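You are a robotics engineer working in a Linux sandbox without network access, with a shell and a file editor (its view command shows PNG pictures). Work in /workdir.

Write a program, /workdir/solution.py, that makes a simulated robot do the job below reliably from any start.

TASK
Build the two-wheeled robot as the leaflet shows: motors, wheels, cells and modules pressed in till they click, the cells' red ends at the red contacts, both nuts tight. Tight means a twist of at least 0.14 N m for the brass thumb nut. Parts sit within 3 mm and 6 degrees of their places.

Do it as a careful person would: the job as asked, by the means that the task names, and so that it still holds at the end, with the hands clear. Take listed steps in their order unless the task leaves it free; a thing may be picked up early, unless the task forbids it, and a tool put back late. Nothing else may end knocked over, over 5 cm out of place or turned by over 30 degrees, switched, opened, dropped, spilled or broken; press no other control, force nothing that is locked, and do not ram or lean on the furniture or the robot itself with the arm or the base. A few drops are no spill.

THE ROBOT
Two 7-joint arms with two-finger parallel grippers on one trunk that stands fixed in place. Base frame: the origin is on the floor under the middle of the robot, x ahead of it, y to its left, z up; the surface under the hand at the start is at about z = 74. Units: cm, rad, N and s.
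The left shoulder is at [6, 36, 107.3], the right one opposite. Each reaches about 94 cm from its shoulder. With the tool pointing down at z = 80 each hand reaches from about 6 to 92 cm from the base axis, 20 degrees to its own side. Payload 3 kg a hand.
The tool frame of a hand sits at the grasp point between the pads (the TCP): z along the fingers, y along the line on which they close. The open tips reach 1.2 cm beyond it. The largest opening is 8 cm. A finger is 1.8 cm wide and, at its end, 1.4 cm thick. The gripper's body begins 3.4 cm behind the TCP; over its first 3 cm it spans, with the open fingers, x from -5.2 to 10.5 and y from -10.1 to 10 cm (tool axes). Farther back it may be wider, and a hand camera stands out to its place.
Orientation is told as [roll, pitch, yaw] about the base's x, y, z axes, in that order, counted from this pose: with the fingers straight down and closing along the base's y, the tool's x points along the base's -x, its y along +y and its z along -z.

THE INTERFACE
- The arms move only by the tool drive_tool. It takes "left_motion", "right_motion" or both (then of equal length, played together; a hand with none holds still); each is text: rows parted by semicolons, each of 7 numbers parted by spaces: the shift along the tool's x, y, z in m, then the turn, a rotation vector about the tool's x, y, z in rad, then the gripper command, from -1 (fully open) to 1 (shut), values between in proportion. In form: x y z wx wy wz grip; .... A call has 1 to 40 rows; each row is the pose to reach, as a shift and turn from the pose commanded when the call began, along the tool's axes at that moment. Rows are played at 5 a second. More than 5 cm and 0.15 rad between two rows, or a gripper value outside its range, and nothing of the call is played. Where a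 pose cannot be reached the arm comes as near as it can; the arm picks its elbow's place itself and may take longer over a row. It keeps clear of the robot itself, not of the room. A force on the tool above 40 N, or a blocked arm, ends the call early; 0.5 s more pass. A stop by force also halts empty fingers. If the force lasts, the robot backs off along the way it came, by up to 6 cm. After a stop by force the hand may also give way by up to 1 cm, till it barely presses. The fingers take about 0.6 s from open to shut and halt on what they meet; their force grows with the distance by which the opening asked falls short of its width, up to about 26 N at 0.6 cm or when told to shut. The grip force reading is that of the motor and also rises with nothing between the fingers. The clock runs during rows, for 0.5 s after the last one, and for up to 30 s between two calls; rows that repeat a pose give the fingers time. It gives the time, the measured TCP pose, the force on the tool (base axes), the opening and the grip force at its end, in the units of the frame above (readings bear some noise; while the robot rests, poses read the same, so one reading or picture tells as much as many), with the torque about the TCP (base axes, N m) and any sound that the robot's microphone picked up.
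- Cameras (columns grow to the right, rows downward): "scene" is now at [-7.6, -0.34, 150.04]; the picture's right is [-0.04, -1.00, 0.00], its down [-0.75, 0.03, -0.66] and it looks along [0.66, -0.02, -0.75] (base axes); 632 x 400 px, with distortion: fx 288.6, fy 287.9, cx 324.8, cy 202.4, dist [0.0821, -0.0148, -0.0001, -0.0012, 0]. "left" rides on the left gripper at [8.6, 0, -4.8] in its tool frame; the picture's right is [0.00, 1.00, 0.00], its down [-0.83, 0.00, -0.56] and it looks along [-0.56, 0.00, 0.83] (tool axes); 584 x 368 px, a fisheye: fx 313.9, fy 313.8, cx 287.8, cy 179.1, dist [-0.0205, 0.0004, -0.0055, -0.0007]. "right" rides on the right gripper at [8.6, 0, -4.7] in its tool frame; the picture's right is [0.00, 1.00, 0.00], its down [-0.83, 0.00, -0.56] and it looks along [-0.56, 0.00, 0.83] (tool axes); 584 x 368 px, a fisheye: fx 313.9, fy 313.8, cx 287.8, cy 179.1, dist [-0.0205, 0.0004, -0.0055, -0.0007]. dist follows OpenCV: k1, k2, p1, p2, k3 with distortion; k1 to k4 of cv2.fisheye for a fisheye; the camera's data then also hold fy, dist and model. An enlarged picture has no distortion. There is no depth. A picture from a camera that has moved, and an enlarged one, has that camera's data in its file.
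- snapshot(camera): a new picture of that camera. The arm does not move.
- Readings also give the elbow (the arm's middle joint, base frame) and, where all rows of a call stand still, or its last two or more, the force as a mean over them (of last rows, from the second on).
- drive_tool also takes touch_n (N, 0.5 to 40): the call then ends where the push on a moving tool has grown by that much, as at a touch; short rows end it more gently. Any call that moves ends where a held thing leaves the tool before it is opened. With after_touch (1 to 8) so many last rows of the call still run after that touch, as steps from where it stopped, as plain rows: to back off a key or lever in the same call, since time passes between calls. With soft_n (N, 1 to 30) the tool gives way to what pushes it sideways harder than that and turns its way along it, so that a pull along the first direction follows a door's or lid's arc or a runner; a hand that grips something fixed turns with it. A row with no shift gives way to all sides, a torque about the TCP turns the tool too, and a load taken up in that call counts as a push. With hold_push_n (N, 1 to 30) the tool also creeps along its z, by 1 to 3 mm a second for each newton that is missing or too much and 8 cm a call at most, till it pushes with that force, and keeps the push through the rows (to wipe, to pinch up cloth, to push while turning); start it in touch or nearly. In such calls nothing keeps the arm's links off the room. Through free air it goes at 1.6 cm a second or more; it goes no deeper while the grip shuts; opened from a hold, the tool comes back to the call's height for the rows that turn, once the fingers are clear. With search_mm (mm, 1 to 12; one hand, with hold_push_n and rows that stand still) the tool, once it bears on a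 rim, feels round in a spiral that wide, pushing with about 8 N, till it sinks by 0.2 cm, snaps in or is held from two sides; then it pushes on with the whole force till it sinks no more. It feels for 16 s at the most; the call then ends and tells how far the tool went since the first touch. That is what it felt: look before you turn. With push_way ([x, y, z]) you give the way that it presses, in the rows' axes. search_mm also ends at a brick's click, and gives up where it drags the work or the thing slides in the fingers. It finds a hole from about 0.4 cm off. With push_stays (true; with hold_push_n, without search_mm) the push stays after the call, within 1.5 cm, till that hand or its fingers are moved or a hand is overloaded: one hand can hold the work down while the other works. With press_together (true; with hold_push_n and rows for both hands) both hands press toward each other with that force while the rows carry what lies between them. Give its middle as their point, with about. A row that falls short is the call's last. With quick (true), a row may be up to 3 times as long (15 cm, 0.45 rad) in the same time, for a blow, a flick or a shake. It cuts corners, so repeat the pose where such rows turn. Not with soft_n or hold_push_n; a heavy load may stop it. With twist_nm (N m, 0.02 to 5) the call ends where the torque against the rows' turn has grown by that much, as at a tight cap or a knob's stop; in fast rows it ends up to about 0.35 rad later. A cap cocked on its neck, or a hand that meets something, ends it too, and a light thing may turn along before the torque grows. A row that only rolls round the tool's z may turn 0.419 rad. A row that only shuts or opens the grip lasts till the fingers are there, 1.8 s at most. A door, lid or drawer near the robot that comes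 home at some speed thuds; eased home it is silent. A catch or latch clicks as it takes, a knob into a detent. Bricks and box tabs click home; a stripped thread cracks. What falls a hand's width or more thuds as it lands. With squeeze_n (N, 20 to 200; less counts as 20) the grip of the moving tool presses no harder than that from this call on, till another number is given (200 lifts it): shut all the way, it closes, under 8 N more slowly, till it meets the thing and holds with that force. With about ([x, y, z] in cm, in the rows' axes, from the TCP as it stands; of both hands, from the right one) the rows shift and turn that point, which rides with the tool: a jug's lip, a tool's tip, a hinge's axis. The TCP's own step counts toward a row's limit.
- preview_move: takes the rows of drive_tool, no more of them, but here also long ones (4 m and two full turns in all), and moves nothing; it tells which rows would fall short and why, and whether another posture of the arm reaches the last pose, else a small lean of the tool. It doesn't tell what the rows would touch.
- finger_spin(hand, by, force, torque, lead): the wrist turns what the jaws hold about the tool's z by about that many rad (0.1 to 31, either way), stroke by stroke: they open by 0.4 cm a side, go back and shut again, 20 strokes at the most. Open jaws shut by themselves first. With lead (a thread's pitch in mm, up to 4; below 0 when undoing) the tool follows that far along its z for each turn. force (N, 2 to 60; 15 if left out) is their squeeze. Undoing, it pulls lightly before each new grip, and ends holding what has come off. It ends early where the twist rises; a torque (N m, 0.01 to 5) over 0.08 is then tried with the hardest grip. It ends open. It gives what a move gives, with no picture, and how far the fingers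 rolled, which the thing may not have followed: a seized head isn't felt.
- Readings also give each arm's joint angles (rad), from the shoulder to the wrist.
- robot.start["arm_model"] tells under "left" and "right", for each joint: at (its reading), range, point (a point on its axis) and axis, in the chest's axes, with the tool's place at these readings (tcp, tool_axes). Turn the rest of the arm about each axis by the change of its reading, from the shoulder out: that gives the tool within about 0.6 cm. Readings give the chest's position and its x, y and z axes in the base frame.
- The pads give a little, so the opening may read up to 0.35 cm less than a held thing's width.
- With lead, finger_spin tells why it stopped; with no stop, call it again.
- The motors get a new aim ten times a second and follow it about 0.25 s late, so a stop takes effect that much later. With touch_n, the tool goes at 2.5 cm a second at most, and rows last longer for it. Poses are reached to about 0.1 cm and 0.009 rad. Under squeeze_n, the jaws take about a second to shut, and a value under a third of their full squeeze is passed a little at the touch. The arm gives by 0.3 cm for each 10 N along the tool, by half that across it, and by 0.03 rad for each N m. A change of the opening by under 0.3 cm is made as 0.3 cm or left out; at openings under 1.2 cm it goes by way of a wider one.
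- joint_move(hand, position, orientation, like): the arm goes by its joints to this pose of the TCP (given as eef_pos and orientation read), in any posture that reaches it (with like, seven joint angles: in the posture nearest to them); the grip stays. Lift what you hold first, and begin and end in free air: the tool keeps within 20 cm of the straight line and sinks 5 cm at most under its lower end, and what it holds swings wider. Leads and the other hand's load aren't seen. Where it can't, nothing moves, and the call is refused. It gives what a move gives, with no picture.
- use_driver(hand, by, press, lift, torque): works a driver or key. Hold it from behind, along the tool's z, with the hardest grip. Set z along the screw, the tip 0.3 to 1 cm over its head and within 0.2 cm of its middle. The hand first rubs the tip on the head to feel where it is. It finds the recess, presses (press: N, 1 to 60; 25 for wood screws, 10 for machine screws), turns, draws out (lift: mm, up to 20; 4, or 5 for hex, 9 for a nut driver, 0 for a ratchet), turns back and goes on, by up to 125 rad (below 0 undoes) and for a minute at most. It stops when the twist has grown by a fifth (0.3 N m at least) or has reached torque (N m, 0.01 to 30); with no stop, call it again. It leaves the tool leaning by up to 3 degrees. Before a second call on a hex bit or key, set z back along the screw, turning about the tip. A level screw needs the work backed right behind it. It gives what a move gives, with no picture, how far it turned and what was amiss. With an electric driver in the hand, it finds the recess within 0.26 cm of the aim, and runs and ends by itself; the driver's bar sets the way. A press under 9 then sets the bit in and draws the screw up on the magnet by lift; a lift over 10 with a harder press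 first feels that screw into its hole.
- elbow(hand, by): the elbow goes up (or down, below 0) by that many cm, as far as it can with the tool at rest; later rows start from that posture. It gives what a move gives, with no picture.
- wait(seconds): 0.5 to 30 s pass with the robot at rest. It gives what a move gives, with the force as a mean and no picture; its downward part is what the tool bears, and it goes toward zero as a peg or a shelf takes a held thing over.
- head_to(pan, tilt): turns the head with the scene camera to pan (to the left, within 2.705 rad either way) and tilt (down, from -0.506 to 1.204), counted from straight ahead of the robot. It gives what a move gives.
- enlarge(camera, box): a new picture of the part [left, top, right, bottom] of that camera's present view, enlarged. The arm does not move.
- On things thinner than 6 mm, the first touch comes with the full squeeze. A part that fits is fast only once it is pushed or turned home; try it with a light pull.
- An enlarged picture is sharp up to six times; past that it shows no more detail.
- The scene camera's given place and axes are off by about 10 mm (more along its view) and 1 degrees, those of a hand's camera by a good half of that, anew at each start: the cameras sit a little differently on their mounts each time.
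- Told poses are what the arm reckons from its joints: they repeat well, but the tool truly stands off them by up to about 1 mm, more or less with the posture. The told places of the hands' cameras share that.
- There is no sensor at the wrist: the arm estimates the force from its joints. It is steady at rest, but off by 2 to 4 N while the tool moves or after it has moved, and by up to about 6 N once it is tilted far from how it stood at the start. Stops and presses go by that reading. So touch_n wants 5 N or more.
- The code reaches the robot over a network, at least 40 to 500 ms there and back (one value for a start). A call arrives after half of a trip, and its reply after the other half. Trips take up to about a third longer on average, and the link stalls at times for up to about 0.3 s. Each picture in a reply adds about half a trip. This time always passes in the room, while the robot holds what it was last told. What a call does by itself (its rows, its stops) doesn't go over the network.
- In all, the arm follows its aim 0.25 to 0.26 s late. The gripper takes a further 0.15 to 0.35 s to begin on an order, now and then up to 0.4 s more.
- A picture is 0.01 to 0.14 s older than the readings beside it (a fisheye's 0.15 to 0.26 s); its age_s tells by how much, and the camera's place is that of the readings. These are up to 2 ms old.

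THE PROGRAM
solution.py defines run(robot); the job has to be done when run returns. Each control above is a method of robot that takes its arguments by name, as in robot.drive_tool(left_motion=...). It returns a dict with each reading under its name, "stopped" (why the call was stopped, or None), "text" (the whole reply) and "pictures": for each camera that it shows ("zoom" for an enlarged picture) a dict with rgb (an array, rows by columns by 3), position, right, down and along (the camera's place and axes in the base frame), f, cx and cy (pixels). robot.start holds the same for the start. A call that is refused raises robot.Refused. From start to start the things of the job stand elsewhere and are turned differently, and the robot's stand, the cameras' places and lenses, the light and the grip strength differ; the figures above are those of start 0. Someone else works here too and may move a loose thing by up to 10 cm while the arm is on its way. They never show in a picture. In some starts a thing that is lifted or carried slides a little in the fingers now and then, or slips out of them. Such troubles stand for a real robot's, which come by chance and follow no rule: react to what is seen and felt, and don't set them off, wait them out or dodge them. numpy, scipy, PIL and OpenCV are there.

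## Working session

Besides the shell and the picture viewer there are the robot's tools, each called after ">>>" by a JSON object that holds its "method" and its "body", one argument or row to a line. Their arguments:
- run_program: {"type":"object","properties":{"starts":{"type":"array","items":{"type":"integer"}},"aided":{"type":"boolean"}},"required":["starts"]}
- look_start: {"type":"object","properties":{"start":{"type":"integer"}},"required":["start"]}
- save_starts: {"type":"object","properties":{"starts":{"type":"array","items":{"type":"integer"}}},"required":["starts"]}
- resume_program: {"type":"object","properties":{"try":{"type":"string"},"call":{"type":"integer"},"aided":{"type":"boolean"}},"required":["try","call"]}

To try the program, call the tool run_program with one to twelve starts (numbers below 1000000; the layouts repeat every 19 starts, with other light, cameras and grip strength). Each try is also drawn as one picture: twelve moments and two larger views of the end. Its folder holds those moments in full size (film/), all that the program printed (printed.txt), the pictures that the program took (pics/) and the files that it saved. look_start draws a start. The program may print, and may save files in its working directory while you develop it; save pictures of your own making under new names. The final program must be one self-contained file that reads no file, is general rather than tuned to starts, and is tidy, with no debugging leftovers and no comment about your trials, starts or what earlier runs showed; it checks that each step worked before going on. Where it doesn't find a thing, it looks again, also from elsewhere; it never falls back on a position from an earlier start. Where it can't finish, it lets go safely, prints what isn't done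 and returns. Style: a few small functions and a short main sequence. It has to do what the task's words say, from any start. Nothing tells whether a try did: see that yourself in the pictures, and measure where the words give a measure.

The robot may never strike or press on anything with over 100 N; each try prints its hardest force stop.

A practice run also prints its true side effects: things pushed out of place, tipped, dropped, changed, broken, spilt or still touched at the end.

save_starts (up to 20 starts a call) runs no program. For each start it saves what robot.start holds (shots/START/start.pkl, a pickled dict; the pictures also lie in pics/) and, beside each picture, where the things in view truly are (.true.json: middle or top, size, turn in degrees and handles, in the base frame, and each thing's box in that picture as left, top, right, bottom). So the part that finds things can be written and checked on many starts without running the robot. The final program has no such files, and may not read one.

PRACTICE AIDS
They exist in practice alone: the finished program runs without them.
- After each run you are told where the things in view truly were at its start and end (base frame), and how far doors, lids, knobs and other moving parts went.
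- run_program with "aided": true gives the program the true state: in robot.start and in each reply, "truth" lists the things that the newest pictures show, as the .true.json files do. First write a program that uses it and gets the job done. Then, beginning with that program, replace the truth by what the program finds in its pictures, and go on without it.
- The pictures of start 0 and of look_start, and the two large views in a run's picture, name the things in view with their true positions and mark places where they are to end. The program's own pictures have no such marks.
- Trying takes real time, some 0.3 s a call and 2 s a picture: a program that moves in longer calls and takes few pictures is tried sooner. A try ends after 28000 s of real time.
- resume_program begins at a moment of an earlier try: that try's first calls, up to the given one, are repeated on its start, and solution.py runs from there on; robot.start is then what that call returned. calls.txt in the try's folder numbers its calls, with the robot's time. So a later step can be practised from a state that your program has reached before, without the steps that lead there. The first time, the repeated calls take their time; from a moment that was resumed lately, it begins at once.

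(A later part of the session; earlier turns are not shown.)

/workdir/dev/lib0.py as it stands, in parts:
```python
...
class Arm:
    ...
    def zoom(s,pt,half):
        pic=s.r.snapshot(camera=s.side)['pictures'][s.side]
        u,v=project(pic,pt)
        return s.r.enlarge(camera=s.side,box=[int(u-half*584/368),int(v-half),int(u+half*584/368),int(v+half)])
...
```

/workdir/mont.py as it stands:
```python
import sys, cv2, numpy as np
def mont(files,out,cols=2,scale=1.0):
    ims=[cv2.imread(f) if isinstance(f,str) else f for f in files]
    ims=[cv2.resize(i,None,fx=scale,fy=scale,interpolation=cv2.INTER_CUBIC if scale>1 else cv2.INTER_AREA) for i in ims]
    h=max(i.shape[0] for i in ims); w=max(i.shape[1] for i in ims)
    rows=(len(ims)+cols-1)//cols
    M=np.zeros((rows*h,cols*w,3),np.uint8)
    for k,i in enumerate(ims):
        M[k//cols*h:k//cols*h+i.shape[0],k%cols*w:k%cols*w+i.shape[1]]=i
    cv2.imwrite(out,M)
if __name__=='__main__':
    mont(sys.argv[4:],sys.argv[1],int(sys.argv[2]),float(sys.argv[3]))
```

```bash
cd /workdir; head -24 runs/004_start0/printed.txt; python3 - <<'E'
import cv2,glob
from mont import mont
f=sorted(glob.glob('runs/004_start0/pics/*zoom.png'))
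ims=[cv2.imread(x)[::-1,::-1].copy() for x in f]
mont([ims[i] for i in (0,1,2,3,7,8)],'v/a.png',3,0.9)
mont(ims[10:16],'v/b.png',3,0.9)
E
```

```text
 t 3.8 pos [67.91, -0.03, 102.0] ori [0.002, -0.501, -0.005] F [0.2, 1.0, 2.1] T [0.07, 0.14, -0.13] w 8.01 0.0 stop None
6.94 times; it has an f, cx and cy of its own (584, 584, 3) 2178.6 700.1 667.0
6.94 times; it has an f, cx and cy of its own (584, 584, 3) 2178.6 -201.7 654.9
5.54 times; it has an f, cx and cy of its own (584, 584, 3) 1738.3 -644.8 579.1
6.94 times; it has an f, cx and cy of its own (584, 584, 3) 2178.6 842.7 174.0
6.94 times; it has an f, cx and cy of its own (584, 584, 3) 2178.6 276.2 178.9
6.94 times; it has an f, cx and cy of its own (584, 584, 3) 2178.6 -308.3 173.5
5.80 times; it has an f, cx and cy of its own (584, 584, 3) 1820.6 -663.1 184.0
6.62 times; it has an f, cx and cy of its own (584, 584, 3) 2078.1 835.9 -274.1
6.94 times; it has an f, cx and cy of its own (584, 584, 3) 2178.6 275.3 -280.5
6.60 times; it has an f, cx and cy of its own (584, 584, 3) 2071.6 -261.2 -273.2
 t 7.3 pos [71.28, 2.54, 96.94] ori [-0.003, 0.213, 0.002] F [-0.5, 1.9, 1.2] T [-0.19, 0.04, 0.06] w 8.01 0.0 stop None
2.42 times; it has an f, cx and cy of its own (584, 584, 3) 759.1 291.1 292.2
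 t 9.9 pos [61.62, 2.5, 92.56] ori [0.0, -0.388, 0.002] F [-0.6, 1.7, 1.8] T [-0.13, 0.04, -0.18] w 8.01 0.1 stop None
2.42 times; it has an f, cx and cy of its own (584, 584, 3) 759.1 291.1 292.2
 t 13.1 pos [64.81, -4.54, 93.19] ori [-0.373, -0.229, 1.258] F [0.0, 2.5, -0.3] T [-0.18, -0.06, -0.14] w 8.01 0.1 stop None
2.42 times; it has an f, cx and cy of its own (584, 584, 3) 759.1 291.1 292.2
 t 15.9 pos [79.85, -20.48, 98.89] ori [-0.002, 0.189, 0.044] F [1.3, 3.2, 0.8] T [-0.42, 0.02, -0.05] w 8.01 0.0 stop None
2.87 times; it has an f, cx and cy of its own (584, 584, 3) 900.9 291.2 292.0
 t 18.8 pos [67.91, -21.01, 91.57] ori [-0.005, -0.609, 0.052] F [-1.6, 1.1, 1.3] T [-0.11, -0.08, -0.18] w 8.01 0.0 stop None
2.87 times; it has an f, cx and cy of its own (584, 584, 3) 900.9 291.2 292.0
 t 22.0 pos [68.9, -18.26, 90.66] ori [-0.405, -0.326, 1.352] F [-0.9, 4.1, -0.2] T [-0.35, -0.14, -0.25] w 8.01 0.1 stop None
4.74 times; it has an f, cx and cy of its own (584, 584, 3) 1487.1 290.8 292.1
 t 25.3 pos [80.3, -11.52, 94.79] ori [0.0, -0.009, 0.047] F [-0.6, 2.3, -0.3] T [-0.19, 0.0, -0.04] w 8.01 0.1 stop None
```

View /workdir/v/a.png

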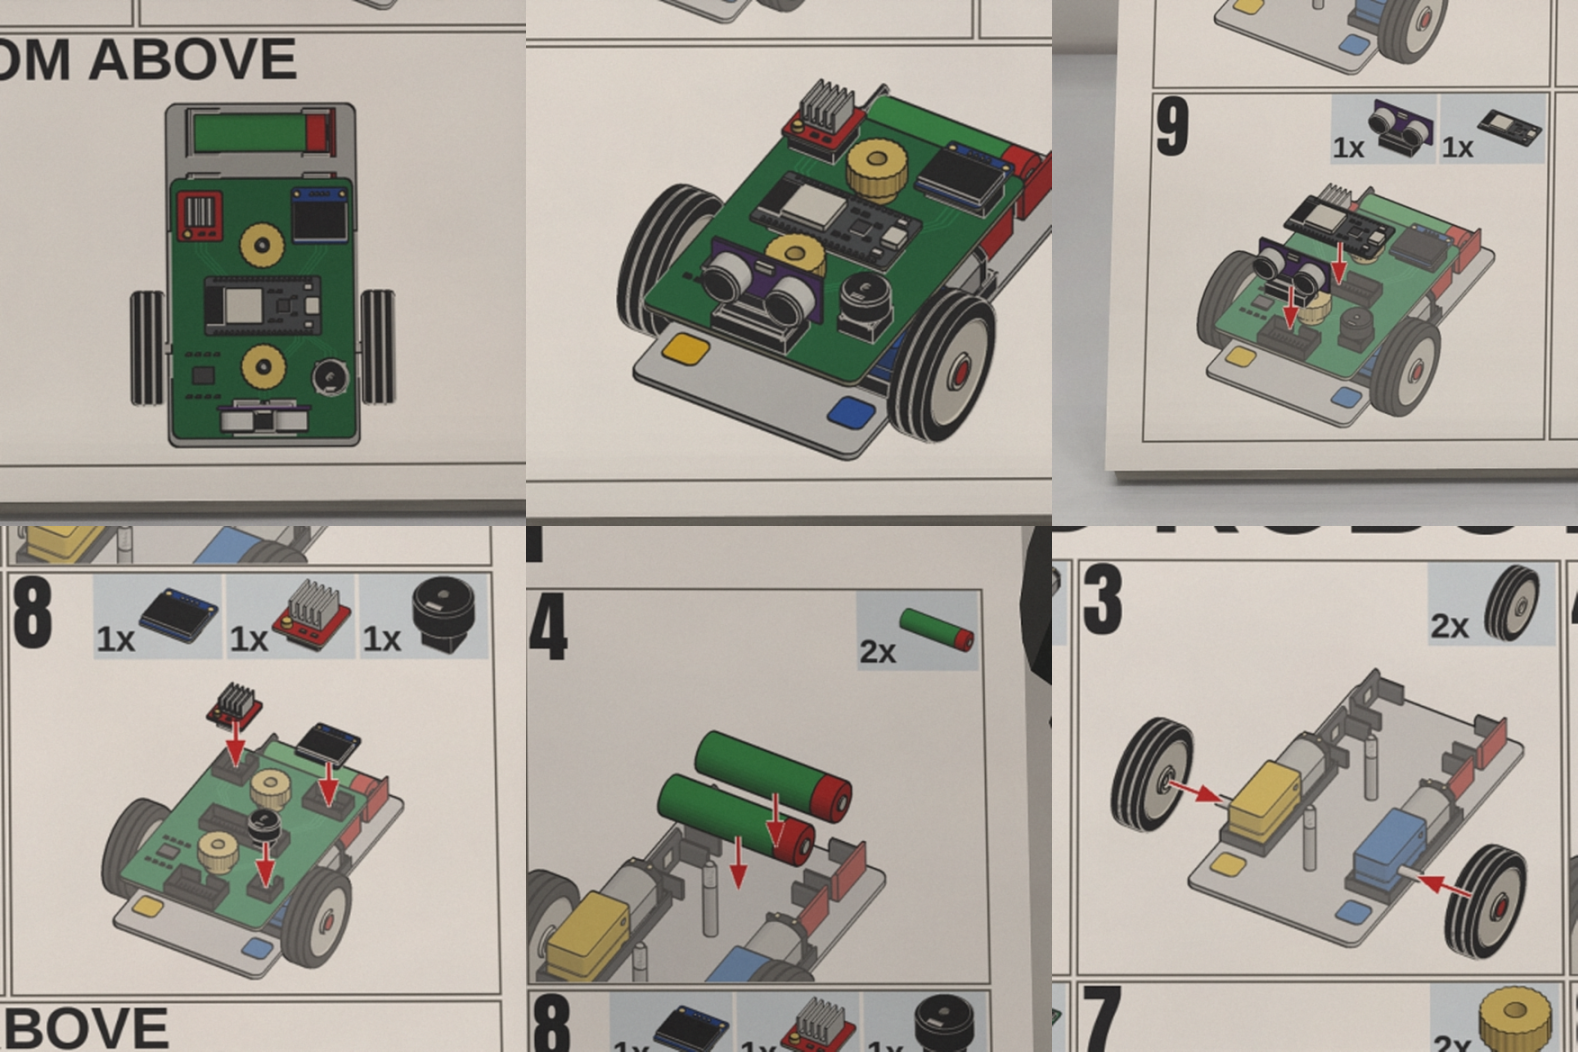

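View /workdir/v/b.png

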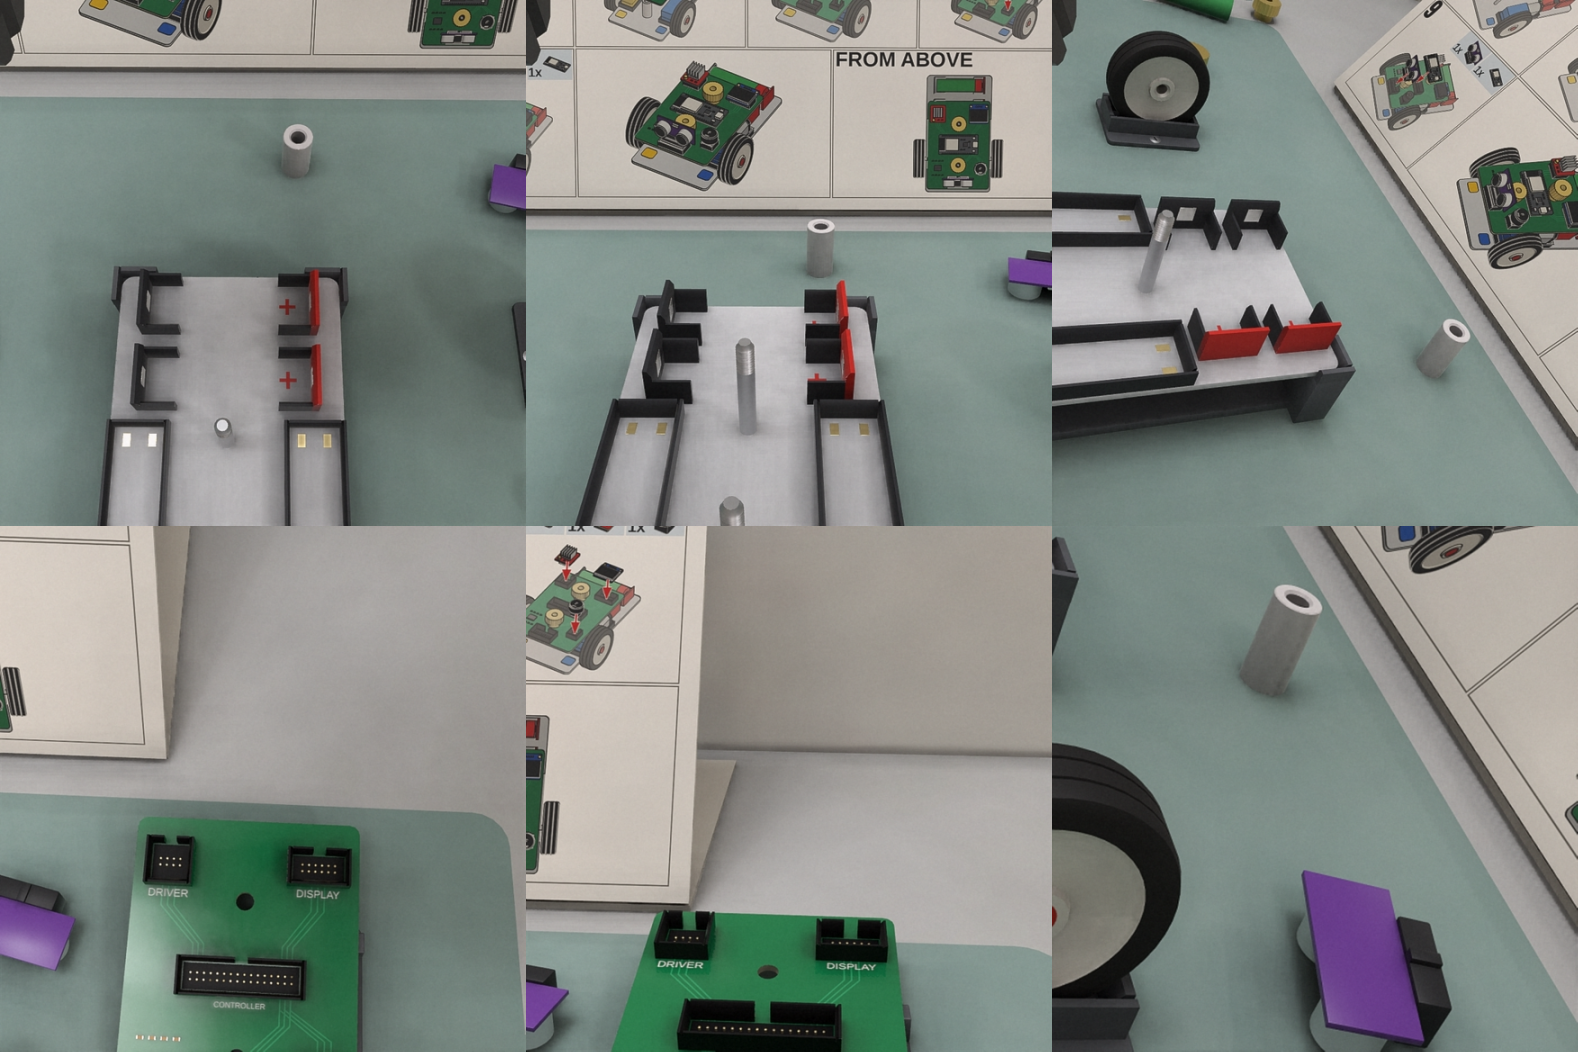

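```bash
cd /workdir; python3 - <<'E'
import cv2,glob
from mont import mont
f=sorted(glob.glob('runs/004_start0/pics/*zoom.png'))
ims=[cv2.imread(x)[::-1,::-1].copy() for x in f]
mont(ims[16:28],'v/b.png',4,0.6)
E
tail -3 runs/004_start0/calls.txt; ls -l --time-style=full-iso runs/004_start0/pics | sed -n '2p;$p'; ls -l --time-style=full-iso runs/004_start0/ solution.py
```

```text
46 55.5 s enlarge
47 56.8 s drive_tool
48 56.9 s enlarge
-rw-r--r-- 1 agent agent    272 1970-01-01 00:00:00.000000000 +0000 000_left.json
-rw-r--r-- 1 agent agent 390693 1970-01-01 00:00:00.000000000 +0000 057_zoom.png
-rw-r--r-- 1 agent agent 3731 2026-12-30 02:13:50.363339170 +0000 solution.py

runs/004_start0/:
total 1392
-rw-r--r-- 1 agent agent     900 1970-01-01 00:00:00.000000000 +0000 calls.txt
drwxr-xr-x 2 agent agent    4096 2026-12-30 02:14:50.575336466 +0000 film
-rw-r--r-- 1 agent agent 1398424 1970-01-01 00:00:00.000000000 +0000 film.png
drwxr-xr-x 2 agent agent    4096 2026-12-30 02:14:45.536107847 +0000 pics
-rw-r--r-- 1 agent agent    4565 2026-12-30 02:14:45.555336692 +0000 printed.txt
-rw-r--r-- 1 agent agent    3731 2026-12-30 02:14:00.238075624 +0000 solution.py
```

View /workdir/v/b.png

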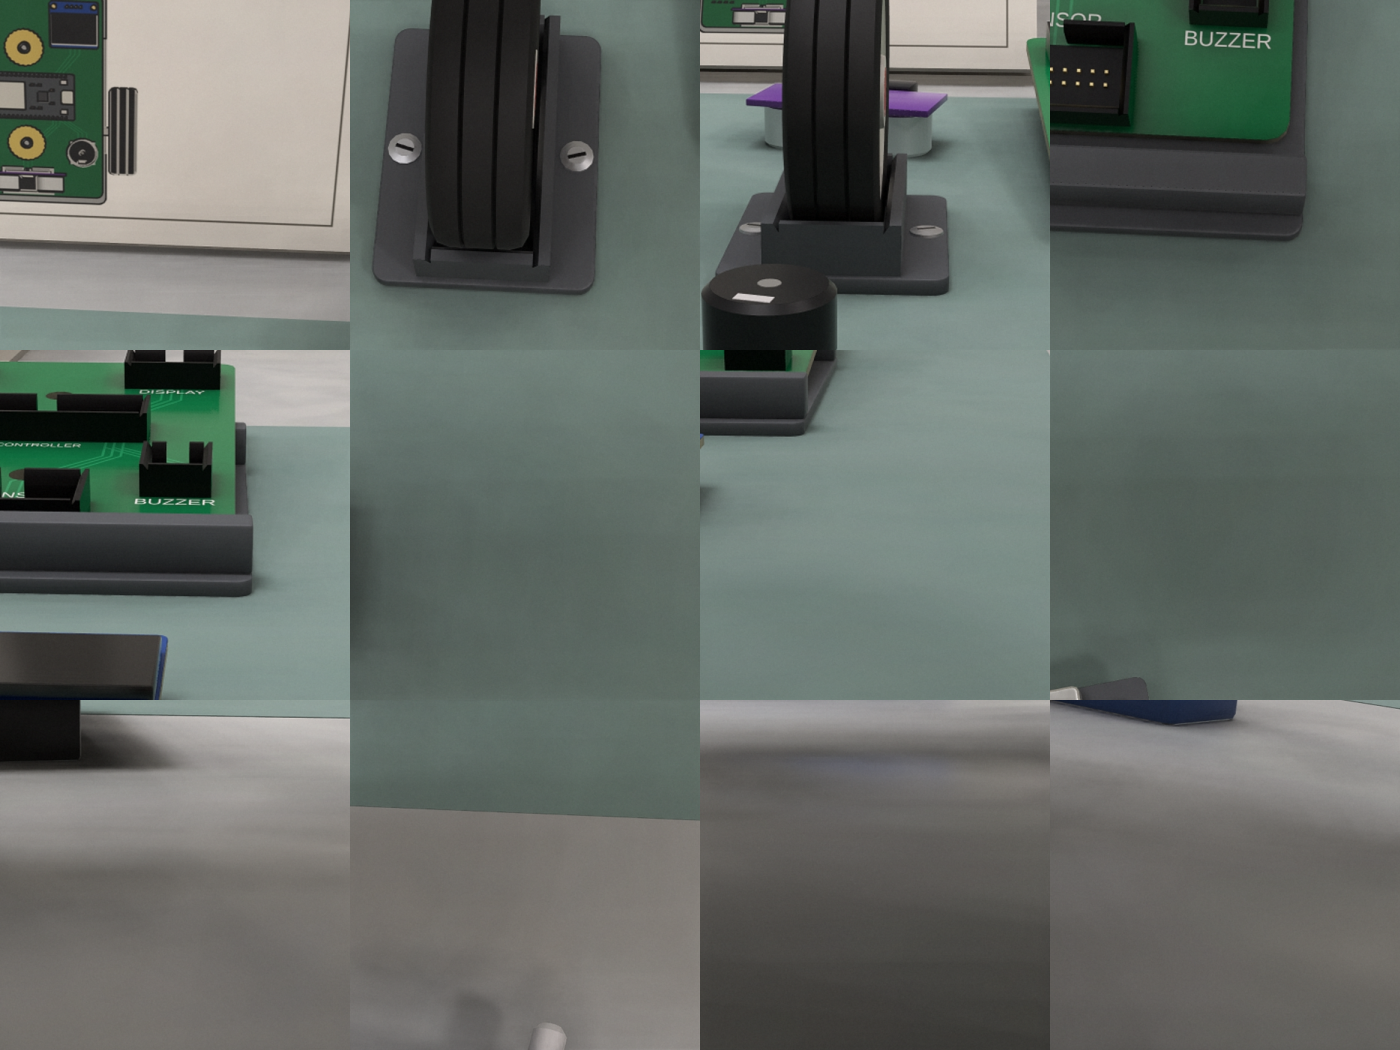

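```bash
cd /workdir; cat > dev/kin.py <<'E'
import numpy as np
from scipy.spatial.transform import Rotation as Rot
R0=np.diag([-1.,1,-1])
def rpy(r=0,p=0,y=0): return Rot.from_euler('xyz',[r,p,y]).as_matrix()@R0
def rotvec(w):
    return Rot.from_rotvec(w).as_matrix()
class Chain:
    def __init__(s,start,side):
        m=start['arm_model'][side]; A=np.array(start['chest axes']).T; o=np.array(start['chest position'])
        s.at=np.array(m['at']); s.lo,s.hi=np.array(m['range']).T
        s.pt=np.array(m['point'])@A.T+o; s.ax=np.array(m['axis'])@A.T; s.ax/=np.linalg.norm(s.ax,axis=1)[:,None]
        s.tcp=A@m['tcp']+o; s.R=A@np.array(m['tool_axes']).T
    def fk(s,q):
        Rs=rotvec(s.ax*(q-s.at)[:,None]); R=np.eye(3); t=np.zeros(3); P=[];X=[]
        for i in range(7):
            P.append(R@s.pt[i]+t); X.append(R@s.ax[i])
            t=t+R@(s.pt[i]-Rs[i]@s.pt[i]); R=R@Rs[i]
        return R@s.tcp+t,R@s.R,np.array(P),np.array(X)
    def ik(s,p,R,q,margin=0.05,it=60):
        q=np.array(q,float)
        for _ in range(it):
            t,Q,P,X=s.fk(q)
            e=np.r_[(p-t)/30,Rot.from_matrix(R@Q.T).as_rotvec()]
            if np.linalg.norm(e)<1e-3: return q
            J=np.r_[np.cross(X,t-P).T/30,X.T]
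            dq=J.T@np.linalg.solve(J@J.T+1e-3*np.eye(6),e)
            stuck=((q<=s.lo+margin)&(dq<0))|((q>=s.hi-margin)&(dq>0))
            if stuck.any():
                J[:,stuck]=0; dq=J.T@np.linalg.solve(J@J.T+1e-3*np.eye(6),e)
            q=np.clip(q+dq*min(1,0.4/np.abs(dq).max()),s.lo+margin,s.hi-margin)
        return None
E
cd dev; python3 - <<'E'
import pickle,numpy as np
from kin import *
np.set_printoptions(precision=2,suppress=True,linewidth=200)
for i in range(19):
    st=pickle.load(open(f'../shots/{i}/start.pkl','rb'))
    print(i,st['chest position'],st['chest axes'][0],st['head pan, tilt'],st['left_eef_pos'],st['left_orientation'],st['right_eef_pos'],st['right_orientation'],np.array(st['pictures']['scene']['position']),st['pictures']['scene']['f'],st['pictures']['left']['f'],st['pictures']['right']['f'],st['pictures']['scene']['rgb'].shape[:2],st['pictures']['left']['rgb'].shape[:2])
st=pickle.load(open(f'../shots/0/start.pkl','rb'))
c=Chain(st,'right')
print('max reach x, tool down z=77, by y; for pitch 0,-0.2,-0.4')
for pitch in (0.3,0,-0.2,-0.4):
  out=[]
  for y in range(-50,50,10):
    q=c.at; best=None
    for x in range(40,110):
        q2=c.ik(np.array([x,y,77.]),rpy(0,pitch,0),q)
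        if q2 is None: break
        q=q2;best=x
    out.append((y,best))
  print(pitch,out)
E
```

```text
0 [0.01, 0.02, 107.3] [1.0, 0.0004, 0.0] [-0.038, 0.852] [62.04, 27.95, 109.89] [0.0, 0.0, 0.002] [57.71, -18.95, 105.33] [0.0, 0.0, 0.0] [ -7.6   -0.34 150.04] 288.6 313.9 313.9 (400, 632) (368, 584)
1 [0.0, -0.02, 107.31] [1.0, 0.0004, 0.0] [-0.016, 0.885] [64.45, 26.91, 107.23] [0.0, 0.0, 0.0] [50.98, -25.43, 107.19] [0.0, 0.002, 0.0] [ -7.81  -0.14 149.75] 315.4 313.9 313.9 (400, 632) (368, 584)
2 [-0.01, -0.0, 107.29] [1.0, 0.0004, 0.0] [-0.318, 0.73] [54.63, 18.68, 103.65] [0.0, 0.0, 0.0] [56.4, -26.0, 103.6] [0.0, 0.0, 0.0] [ -7.37  -2.97 151.17] 244.1 313.9 313.9 (400, 632) (368, 584)
3 [-0.02, 0.01, 107.31] [1.0, 0.0, 0.0] [-0.065, 0.831] [50.58, 14.6, 109.91] [0.0, 0.0, 0.0] [55.67, -38.24, 108.14] [0.0, 0.002, 0.0] [ -7.49  -0.58 150.22] 234.3 313.9 313.9 (400, 632) (368, 584)
4 [-0.0, 0.01, 107.3] [1.0, 0.0004, 0.0] [0.122, 0.897] [60.48, 31.04, 105.66] [0.0, 0.0, 0.0] [65.76, -23.75, 102.38] [0.0, 0.0, 0.0] [ -7.96   1.04 149.65] 232.3 313.9 313.9 (400, 632) (368, 584)
5 [-0.02, -0.0, 107.3] [1.0, 0.0004, 0.0] [0.098, 0.867] [56.78, 24.36, 107.13] [0.0, 0.0, 0.002] [48.47, -29.3, 100.59] [0.0, 0.0, 0.0] [ -7.75   0.84 149.89] 252.0 313.9 313.9 (400, 632) (368, 584)
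6 [-0.0, 0.02, 107.3] [1.0, 0.0004, 0.0] [0.096, 0.812] [45.27, 29.63, 104.88] [0.0, 0.0, 0.002] [60.62, -17.46, 106.99] [0.0, 0.0, 0.002] [ -7.39   0.86 150.39] 257.8 313.9 313.9 (400, 632) (368, 584)
7 [-0.0, 0.0, 107.3] [1.0, 0.0004, 0.0] [-0.028, 0.855] [52.08, 16.97, 108.51] [0.002, 0.0, 0.0] [43.44, -29.34, 108.97] [0.0, -0.002, 0.002] [ -7.62  -0.25 150.01] 320.0 313.9 313.9 (400, 632) (368, 584)
8 [0.01, -0.0, 107.31] [1.0, 0.0, 0.0] [-0.035, 0.831] [58.76, 36.22, 103.98] [0.0, 0.0, 0.0] [67.81, -17.17, 102.94] [0.0, 0.0, 0.0] [ -7.48  -0.31 150.22] 299.7 313.9 313.9 (400, 632) (368, 584)
9 [-0.01, 0.0, 107.32] [1.0, 0.0, 0.0] [-0.18, 0.85] [66.74, 20.79, 105.52] [0.0, 0.0, 0.0] [54.63, -31.52, 110.89] [0.0, 0.002, 0.0] [ -7.73  -1.57 150.06] 290.7 313.9 313.9 (400, 632) (368, 584)
10 [0.0, 0.0, 107.31] [1.0, 0.0, 0.0] [0.005, 0.866] [57.28, 19.5, 104.11] [0.002, 0.001, -0.002] [53.97, -26.51, 107.25] [0.0, 0.002, -0.002] [ -7.69   0.04 149.92] 264.8 313.9 313.9 (400, 632) (368, 584)
11 [-0.01, 0.01, 107.3] [1.0, 0.0, 0.0] [0.122, 0.904] [50.24, 18.57, 100.34] [0.0, 0.0, -0.002] [58.16, -20.48, 100.08] [0.0, 0.002, 0.0] [ -8.     1.03 149.58] 327.9 313.9 313.9 (400, 632) (368, 584)
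12 [-0.01, -0.0, 107.28] [1.0, 0.0004, 0.0] [-0.222, 0.888] [51.56, 17.47, 100.37] [0.0, 0.0, 0.0] [57.73, -37.86, 103.56] [0.0, 0.0, 0.001] [ -8.04  -1.88 149.72] 300.1 313.9 313.9 (400, 632) (368, 584)
13 [-0.02, 0.01, 107.29] [1.0, 0.0004, 0.0] [-0.105, 0.831] [49.6, 13.68, 110.65] [0.0, 0.0, 0.002] [49.42, -23.2, 110.74] [0.0, 0.0, 0.002] [ -7.52  -0.94 150.22] 254.9 313.9 313.9 (400, 632) (368, 584)
14 [0.0, -0.03, 107.32] [1.0, 0.0004, 0.0] [-0.012, 0.853] [52.05, 16.03, 106.31] [0.0, 0.0, 0.0] [57.58, -29.8, 107.26] [0.0, 0.0, 0.002] [ -7.6   -0.12 150.02] 326.9 313.9 313.9 (400, 632) (368, 584)
15 [0.01, 0.0, 107.29] [1.0, 0.0004, 0.0] [-0.195, 0.848] [47.92, 6.98, 101.01] [0.0, 0.002, 0.0] [40.8, -36.2, 102.39] [0.0, 0.0, 0.002] [ -7.74  -1.72 150.06] 237.2 313.9 313.9 (400, 632) (368, 584)
16 [-0.01, 0.0, 107.3] [1.0, 0.0, 0.0] [-0.017, 0.827] [54.96, 17.62, 101.67] [0.0, 0.0, 0.0] [54.39, -29.22, 104.73] [0.0, 0.001, 0.0] [ -7.44  -0.16 150.26] 295.1 313.9 313.9 (400, 632) (368, 584)
17 [0.0, -0.0, 107.28] [1.0, 0.0, 0.0] [0.229, 0.899] [48.02, 34.08, 101.46] [0.0, 0.0, 0.0] [40.76, -4.95, 105.81] [0.0, 0.0, 0.0] [ -8.12   1.93 149.64] 287.9 313.9 313.9 (400, 632) (368, 584)
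18 [0.0, 0.01, 107.28] [1.0, 0.0, 0.0] [-0.056, 0.853] [59.73, 24.67, 105.33] [0.002, 0.0, -0.002] [61.88, -16.98, 102.8] [0.0, 0.0, 0.0] [ -7.62  -0.49 150.03] 233.8 313.9 313.9 (400, 632) (368, 584)
max reach x, tool down z=77, by y; for pitch 0,-0.2,-0.4
0.3 [(-50, 78), (-40, 79), (-30, 79), (-20, 78), (-10, 75), (0, 71), (10, 65), (20, 57), (30, 45), (40, None)]
0 [(-50, 84), (-40, 86), (-30, 85), (-20, 84), (-10, 81), (0, 77), (10, 71), (20, 63), (30, 51), (40, None)]
-0.2 [(-50, 88), (-40, 89), (-30, 89), (-20, 88), (-10, 85), (0, 81), (10, 75), (20, 66), (30, 55), (40, None)]
-0.4 [(-50, None), (-40, None), (-30, None), (-20, 91), (-10, 88), (0, 84), (10, 78), (20, 69), (30, 58), (40, None)]
```

```bash
cd /workdir; cat > dev/lib0.py <<'E'
import numpy as np, cv2, os, sys, time, pickle
sys.path.insert(0,'/workdir/dev')
from kin import *
def tool(yaw,pitch=0.,tilt=(0,0)):
    """pitch>0 turns the camera toward straight down"""
    return rotvec([tilt[0],tilt[1],0])@rpy(0,pitch,yaw)
class Arm:
    def __init__(s,robot,side):
        s.r=robot; s.side=side; s.last=robot.start; s.sync(); s.g=float(np.clip(1-2*robot.start[side+'_grip_width']/8,-1,1))
        s.chain=Chain(robot.start,side); s.sg=1 if side=='left' else -1
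    def meas(s): return np.array(s.last[s.side+'_eef_pos'],float), rpy(*s.last[s.side+'_orientation'])
    def q(s): return np.array(s.last[s.side+'_joint angles'])
    def sync(s): s.p,s.R=s.meas()
    def plan(s,p,R,step=4.,turn=0.14):
        D=s.R.T@R
        tw=2*np.arctan2(*Rot.from_matrix(D).as_quat()[2:]); tw=(tw+np.pi)%(2*np.pi)-np.pi
        sw=Rot.from_matrix(D@rotvec([0,0,-tw])).as_rotvec()
        for t in (tw,tw-np.sign(tw)*2*np.pi):
            n=int(max(1,np.ceil(np.linalg.norm(p-s.p)/step),np.ceil(np.hypot(t,np.linalg.norm(sw))/turn)))
            path=[(s.p+(p-s.p)*k/n,s.R@rotvec(sw*k/n)@rotvec([0,0,t*k/n])) for k in range(1,n+1)]
            q=s.q()
            for a,b in path:
                q=s.chain.ik(a,b,q,margin=0.08)
                if q is None: break
            else: return path
    def play(s,path,**kw):
        for i in range(0,len(path),20 if len(path)>22 else 40):
            part=path[i:i+(20 if len(path)>22 else 40)]
            t=';'.join(' '.join(f'{v:.6f}' for v in [*(s.R.T@(a-s.p)/100),*Rot.from_matrix(s.R.T@b).as_rotvec(),s.g]) for a,b in part)
            s.last=s.r.drive_tool(**{s.side+'_motion':t},**kw)
            s.p,s.R=part[-1]
            p,R=s.meas()
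            extra=[l for l in s.last['text'].split('\n') if not l.startswith(('left','right','time','chest','head'))]
            if extra: print('   >>',extra)
            if s.last['stopped'] or np.linalg.norm(p-s.p)>0.4 or Rot.from_matrix(R.T@s.R).magnitude()>0.025:
                s.sync(); return False
        return True
    def go(s,p=None,R=None,g=None,step=4.0,turn=0.14,hold=0,**kw):
        p=s.p if p is None else np.array(p,float); R=s.R if R is None else R
        if g is not None: s.g=g
        path=s.plan(p,R,step,turn)
        if path is None: print('no path',p); return False
        return s.play(path+[path[-1]]*hold,**kw)
    def show(s,tag=''):
        l=s.last;k=s.side
        print(tag,'t',l['time'],'cmd',np.round(s.p,2),'pos',l[k+'_eef_pos'],'ori',l[k+'_orientation'],'F',l[k+'_wrist_force'],'T',l[k+'_ft_torque'],'w',l[k+'_grip_width'],l[k+'_gripper_force'],'stop',l['stopped'])
    def cam(s):
        p,R=s.meas(); c=dict(s.r.start['pictures'][s.side]); 
        p0=np.array(s.r.start[s.side+'_eef_pos']); Q=R@rpy(*s.r.start[s.side+'_orientation']).T
        c['position']=p+Q@(c['position']-p0)
        for k in('right','down','along'): c[k]=Q@c[k]
        return c
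    def zoom(s,pt,rad,name):
        c=s.cam(); u,v=project(c,pt); h=max(26,314*rad/np.linalg.norm(c['position']-pt))
        box=[int(max(0,u-h)),int(max(0,v-h)),int(min(584,u+h)),int(min(368,v+h))]
        pic=s.r.enlarge(camera=s.side,box=box)['pictures']['zoom']
        pic['tool']=s.meas(); pic['side']=s.side; pic['name']=name; pic['w']=s.last[s.side+'_grip_width']; pic['q']=s.q()
        PICS.append(pic); return pic
PICS=[]
def project(pic,P):
    d=np.array(P,float)-pic['position']
    x,y,z=d@np.array(pic['right']),d@np.array(pic['down']),d@np.array(pic['along'])
    a,b=x/z,y/z; r=np.hypot(a,b)+1e-12
    k=pic.get('dist')
    if pic.get('model')=='fisheye':
        th=np.arctan(r); s=th*(1+k[0]*th**2+k[1]*th**4+k[2]*th**6+k[3]*th**8)/r
    elif k is not None: s=1+k[0]*r**2+k[1]*r**4
    else: s=1
    return np.array([pic['f']*a*s+pic['cx'],pic.get('fy',pic['f'])*b*s+pic['cy']])
HAND=np.array([[x,y,z] for x in(-3.5,3.5) for y in(-10.3,10.3) for z in(-3.4,-10)]+[[10.5,y,z] for y in(-2,2) for z in(-3.4,-8)]+[[0,y,1.2] for y in(-5,5)])
def view(A,P,rad,name,yaw,pitch,d=20,zmin=84,xmax=84):
    R=tool(yaw,pitch); P=np.array(P,float)
    for dd in np.arange(d,45,1.):
        p=P-R@np.array([-0.56,0,0.83])*dd-R@np.array([8.6,0,-4.7])
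        H=p+HAND@R.T
        if H[:,2].min()>zmin and (H[:,0]-0.25*(H[:,2]-74)).max()<xmax: break
    else: print('no room',name,yaw,pitch); return
    if A.plan(p,R) is None: print('no path',name,yaw,pitch); return
    if abs(Rot.from_matrix(A.R.T@R).magnitude())>0.8 and min(p[2],A.p[2])<92:
        mid=(p+A.p)/2; mid[2]=max(mid[2],92); mid[0]=min(mid[0],72)
        A.go(mid)
    if A.go(p,R,hold=2): return A.zoom(P,rad,name)
    A.show('short '+name)
E
cat > dev/t.py <<'E'
def run(robot):
    R=Arm(robot,'right'); L=Arm(robot,'left')
    L.go([45,48,110])
    C=[68.5,4,77.5]
    for yaw,pitch in [(0,0.3),(0,-0.3),(0.8,0),(1.5,0.4),(1.5,-0.3),(2.2,0),(-0.8,0),(-1.4,0.3)]:
        if view(R,C,10,'chassis',yaw,pitch,d=24) is not None:
            R.zoom(np.array([73,4,77.5]),5.5,'chassis'); R.zoom(np.array([64,4,77.5]),5.5,'chassis')
    for yaw,pitch in [(-1.4,0.),(0,0.3),(0,-0.4),(1.5,0.4),(1.5,-0.3)]:
        view(R,[77.7,-19.6,75.5],8,'deck',yaw,pitch,d=22)
    for yaw,pitch in [(1.5,-0.4),(0,0),(-1.4,-0.4)]:
        view(R,[71.5,-11,76.5],4,'wheel',yaw,pitch,d=20)
        R.zoom(np.array([79.7,-10.7,74.8]),3,'sensor')
    for yaw,pitch in [(-1.4,-0.4),(0,-0.4),(0,0.4),(1.5,-0.4),(3,-0.3)]:
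        if view(R,[62,-19,75],11,'group',yaw,pitch,d=22) is None: continue
        for t in robot.snapshot(camera='right')['truth']:
            if 'module' in t['name']:
                u,v=project(R.cam(),t['centre'])
                if 30<u<550 and 20<v<340: R.zoom(np.array(t['centre']),max(t['size'])*0.7,t['name'])
    for yaw,pitch in [(3,-0.3),(1.5,-0.4),(0,0.5),(0,-0.4),(-1.4,-0.4)]:
        view(R,[47.5,-0.9,75.1],4.2,'blue',yaw,pitch,d=18)
    pickle.dump(PICS,open('pics.pkl','wb'))
E
cat dev/lib0.py dev/t.py > solution.py
```

```text
(no output)
```

>>> {"method": "run_program", "body": {
  "starts": [0],
  "aided": true
}}

```text
start 0: the program ran to its end; ended at 97 s after 106 calls; force stops 0; side effects: none; picture: runs/005_start0/film.png
truly, at the start (base frame, cm): tall spacer middle [81.4, 1.0, 75.4], turned 143.0 degrees; tall spacer middle [52.0, 11.6, 75.4], turned -16.0 degrees; carrier deck middle [77.7, -19.6, 75.5], turned -90.0 degrees; yellow drive motor middle [56.1, 17.9, 75.1], turned -102.0 degrees; drive wheel middle [71.5, 19.0, 77.0], turned 90.0 degrees; blue drive motor middle [47.5, -0.9, 75.1], turned -11.0 degrees; drive wheel middle [71.5, -11.0, 77.0], turned 90.0 degrees; long battery cell middle [46.4, 24.1, 74.9], turned -146.0 degrees; long battery cell middle [78.1, 35.3, 74.9], turned 161.0 degrees; brass thumb nut middle [75.6, 25.7, 74.8], turned -127.0 degrees; brass thumb nut middle [84.7, 35.8, 74.8], turned 134.0 degrees; buzzer module middle [64.5, -10.5, 74.9], turned -103.0 degrees; main controller module middle [50.8, -21.5, 74.6], turned 14.0 degrees; motor driver module middle [58.3, -24.6, 75.0], turned -61.0 degrees; screen module middle [63.9, -21.7, 74.6], turned -90.0 degrees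; distance sensor middle [79.7, -10.7, 74.8], turned -103.0 degrees
truly, at the end (base frame, cm): tall spacer middle [81.4, 1.0, 75.4], turned 143.0 degrees; tall spacer middle [52.0, 11.6, 75.4], turned -16.0 degrees; carrier deck middle [77.7, -19.6, 75.5], turned -90.0 degrees; yellow drive motor middle [56.1, 17.9, 75.1], turned -102.0 degrees; drive wheel middle [71.5, 19.0, 77.0], turned 90.0 degrees; blue drive motor middle [47.5, -0.9, 75.1], turned -11.0 degrees; drive wheel middle [71.5, -11.0, 77.0], turned 90.0 degrees; long battery cell middle [46.4, 24.1, 74.9], turned -146.0 degrees; long battery cell middle [78.1, 35.3, 74.9], turned 161.0 degrees; brass thumb nut middle [75.6, 25.7, 74.8], turned -127.0 degrees; brass thumb nut middle [84.7, 35.8, 74.8], turned 134.0 degrees; buzzer module middle [64.5, -10.5, 74.9], turned -103.0 degrees; main controller module middle [50.8, -21.5, 74.6], turned 14.0 degrees; motor driver module middle [58.3, -24.6, 75.0], turned -61.0 degrees; screen module middle [63.9, -21.7, 74.6], turned -90.0 degrees; distance sensor middle [79.7, -10.7, 74.8], turned -103.0 degrees
no path chassis 1.5 0.4
```

```bash
cd /workdir; cp runs/005_start0/pics.pkl dev/cap1.pkl; python3 - <<'E'
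import cv2,pickle
from mont import mont
P=pickle.load(open('dev/cap1.pkl','rb'))
print([(i,p['name'][:8]) for i,p in enumerate(P)])
def im(i):
    a=P[i]['rgb'][::-1,::-1,::-1]; a=(255*(a/255.)**0.7).astype('uint8').copy(); cv2.putText(a,str(i),(5,30),0,1,(0,0,255),2); return a
mont([im(i) for i in (0,4,5,9,10,11)],'v/a.png',3,0.9)
E
```

```text
[(0, 'chassis'), (1, 'chassis'), (2, 'chassis'), (3, 'chassis'), (4, 'chassis'), (5, 'chassis'), (6, 'chassis'), (7, 'chassis'), (8, 'chassis'), (9, 'chassis'), (10, 'chassis'), (11, 'chassis'), (12, 'chassis'), (13, 'chassis'), (14, 'chassis'), (15, 'chassis'), (16, 'chassis'), (17, 'chassis'), (18, 'chassis'), (19, 'chassis'), (20, 'chassis'), (21, 'deck'), (22, 'deck'), (23, 'deck'), (24, 'deck'), (25, 'deck'), (26, 'wheel'), (27, 'sensor'), (28, 'wheel'), (29, 'sensor'), (30, 'wheel'), (31, 'sensor'), (32, 'group'), (33, 'buzzer m'), (34, 'main con'), (35, 'motor dr'), (36, 'screen m'), (37, 'group'), (38, 'buzzer m'), (39, 'main con'), (40, 'motor dr'), (41, 'screen m'), (42, 'group'), (43, 'buzzer m'), (44, 'main con'), (45, 'motor dr'), (46, 'screen m'), (47, 'group'), (48, 'buzzer m'), (49, 'main con'), (50, 'motor dr'), (51, 'screen m'), (52, 'group'), (53, 'buzzer m'), (54, 'main con'), (55, 'motor dr'), (56, 'screen m'), (57, 'blue'), (58, 'blue'), (59, 'blue'), (60, 'blue'), (61, 'blue')]
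```

View /workdir/v/a.png

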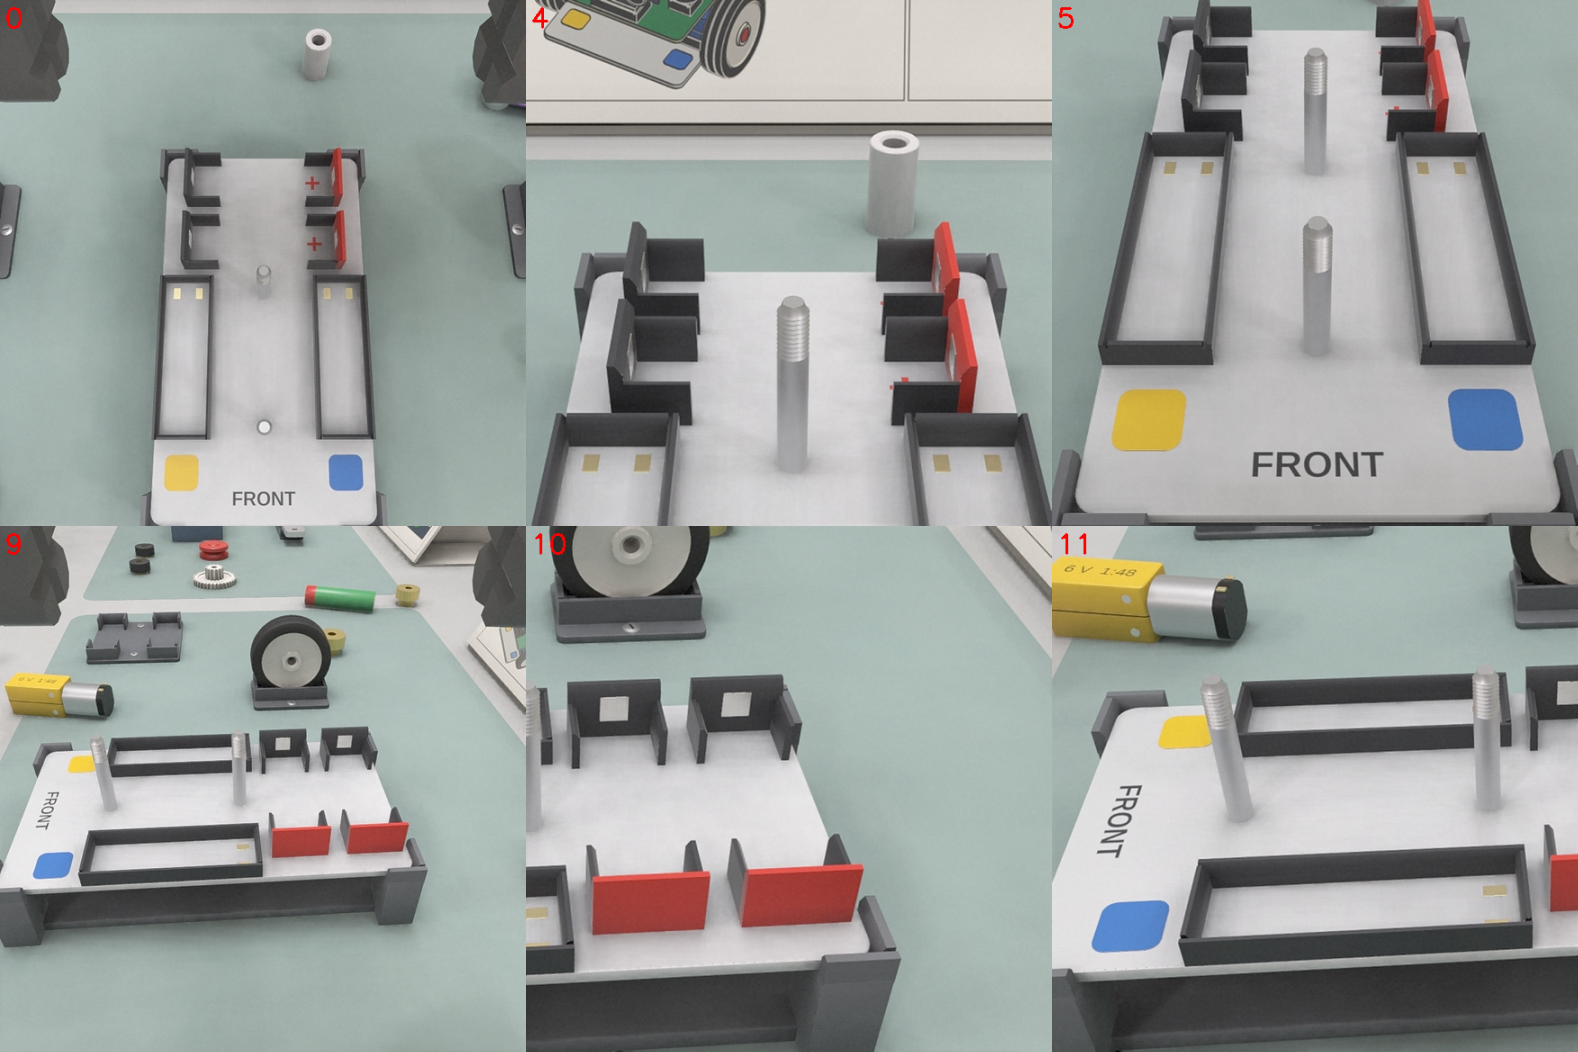

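```bash
cd /workdir; cat > dev/sh.py <<'E'
import cv2,pickle,sys
sys.path.insert(0,'/workdir')
from mont import mont
def im(P,i,g=0.6):
    a=P[i]['rgb'][::-1,::-1,::-1]; a=(255*(a/255.)**g).astype('uint8').copy(); cv2.putText(a,str(i),(5,30),0,1,(0,0,255),2); return a
if __name__=='__main__':
    P=pickle.load(open(sys.argv[1],'rb'))
    mont([im(P,int(i)) for i in sys.argv[5:]],sys.argv[2],int(sys.argv[3]),float(sys.argv[4]))
E
python3 dev/sh.py dev/cap1.pkl v/a.png 3 0.9 21 22 25 26 28 30; python3 dev/sh.py dev/cap1.pkl v/b.png 5 0.55 33 38 43 48 53 34 39 44 49 54 35 40 45 50 55 36 41 46 51 56 27 29 31 57 59
```

```text
(no output)
```

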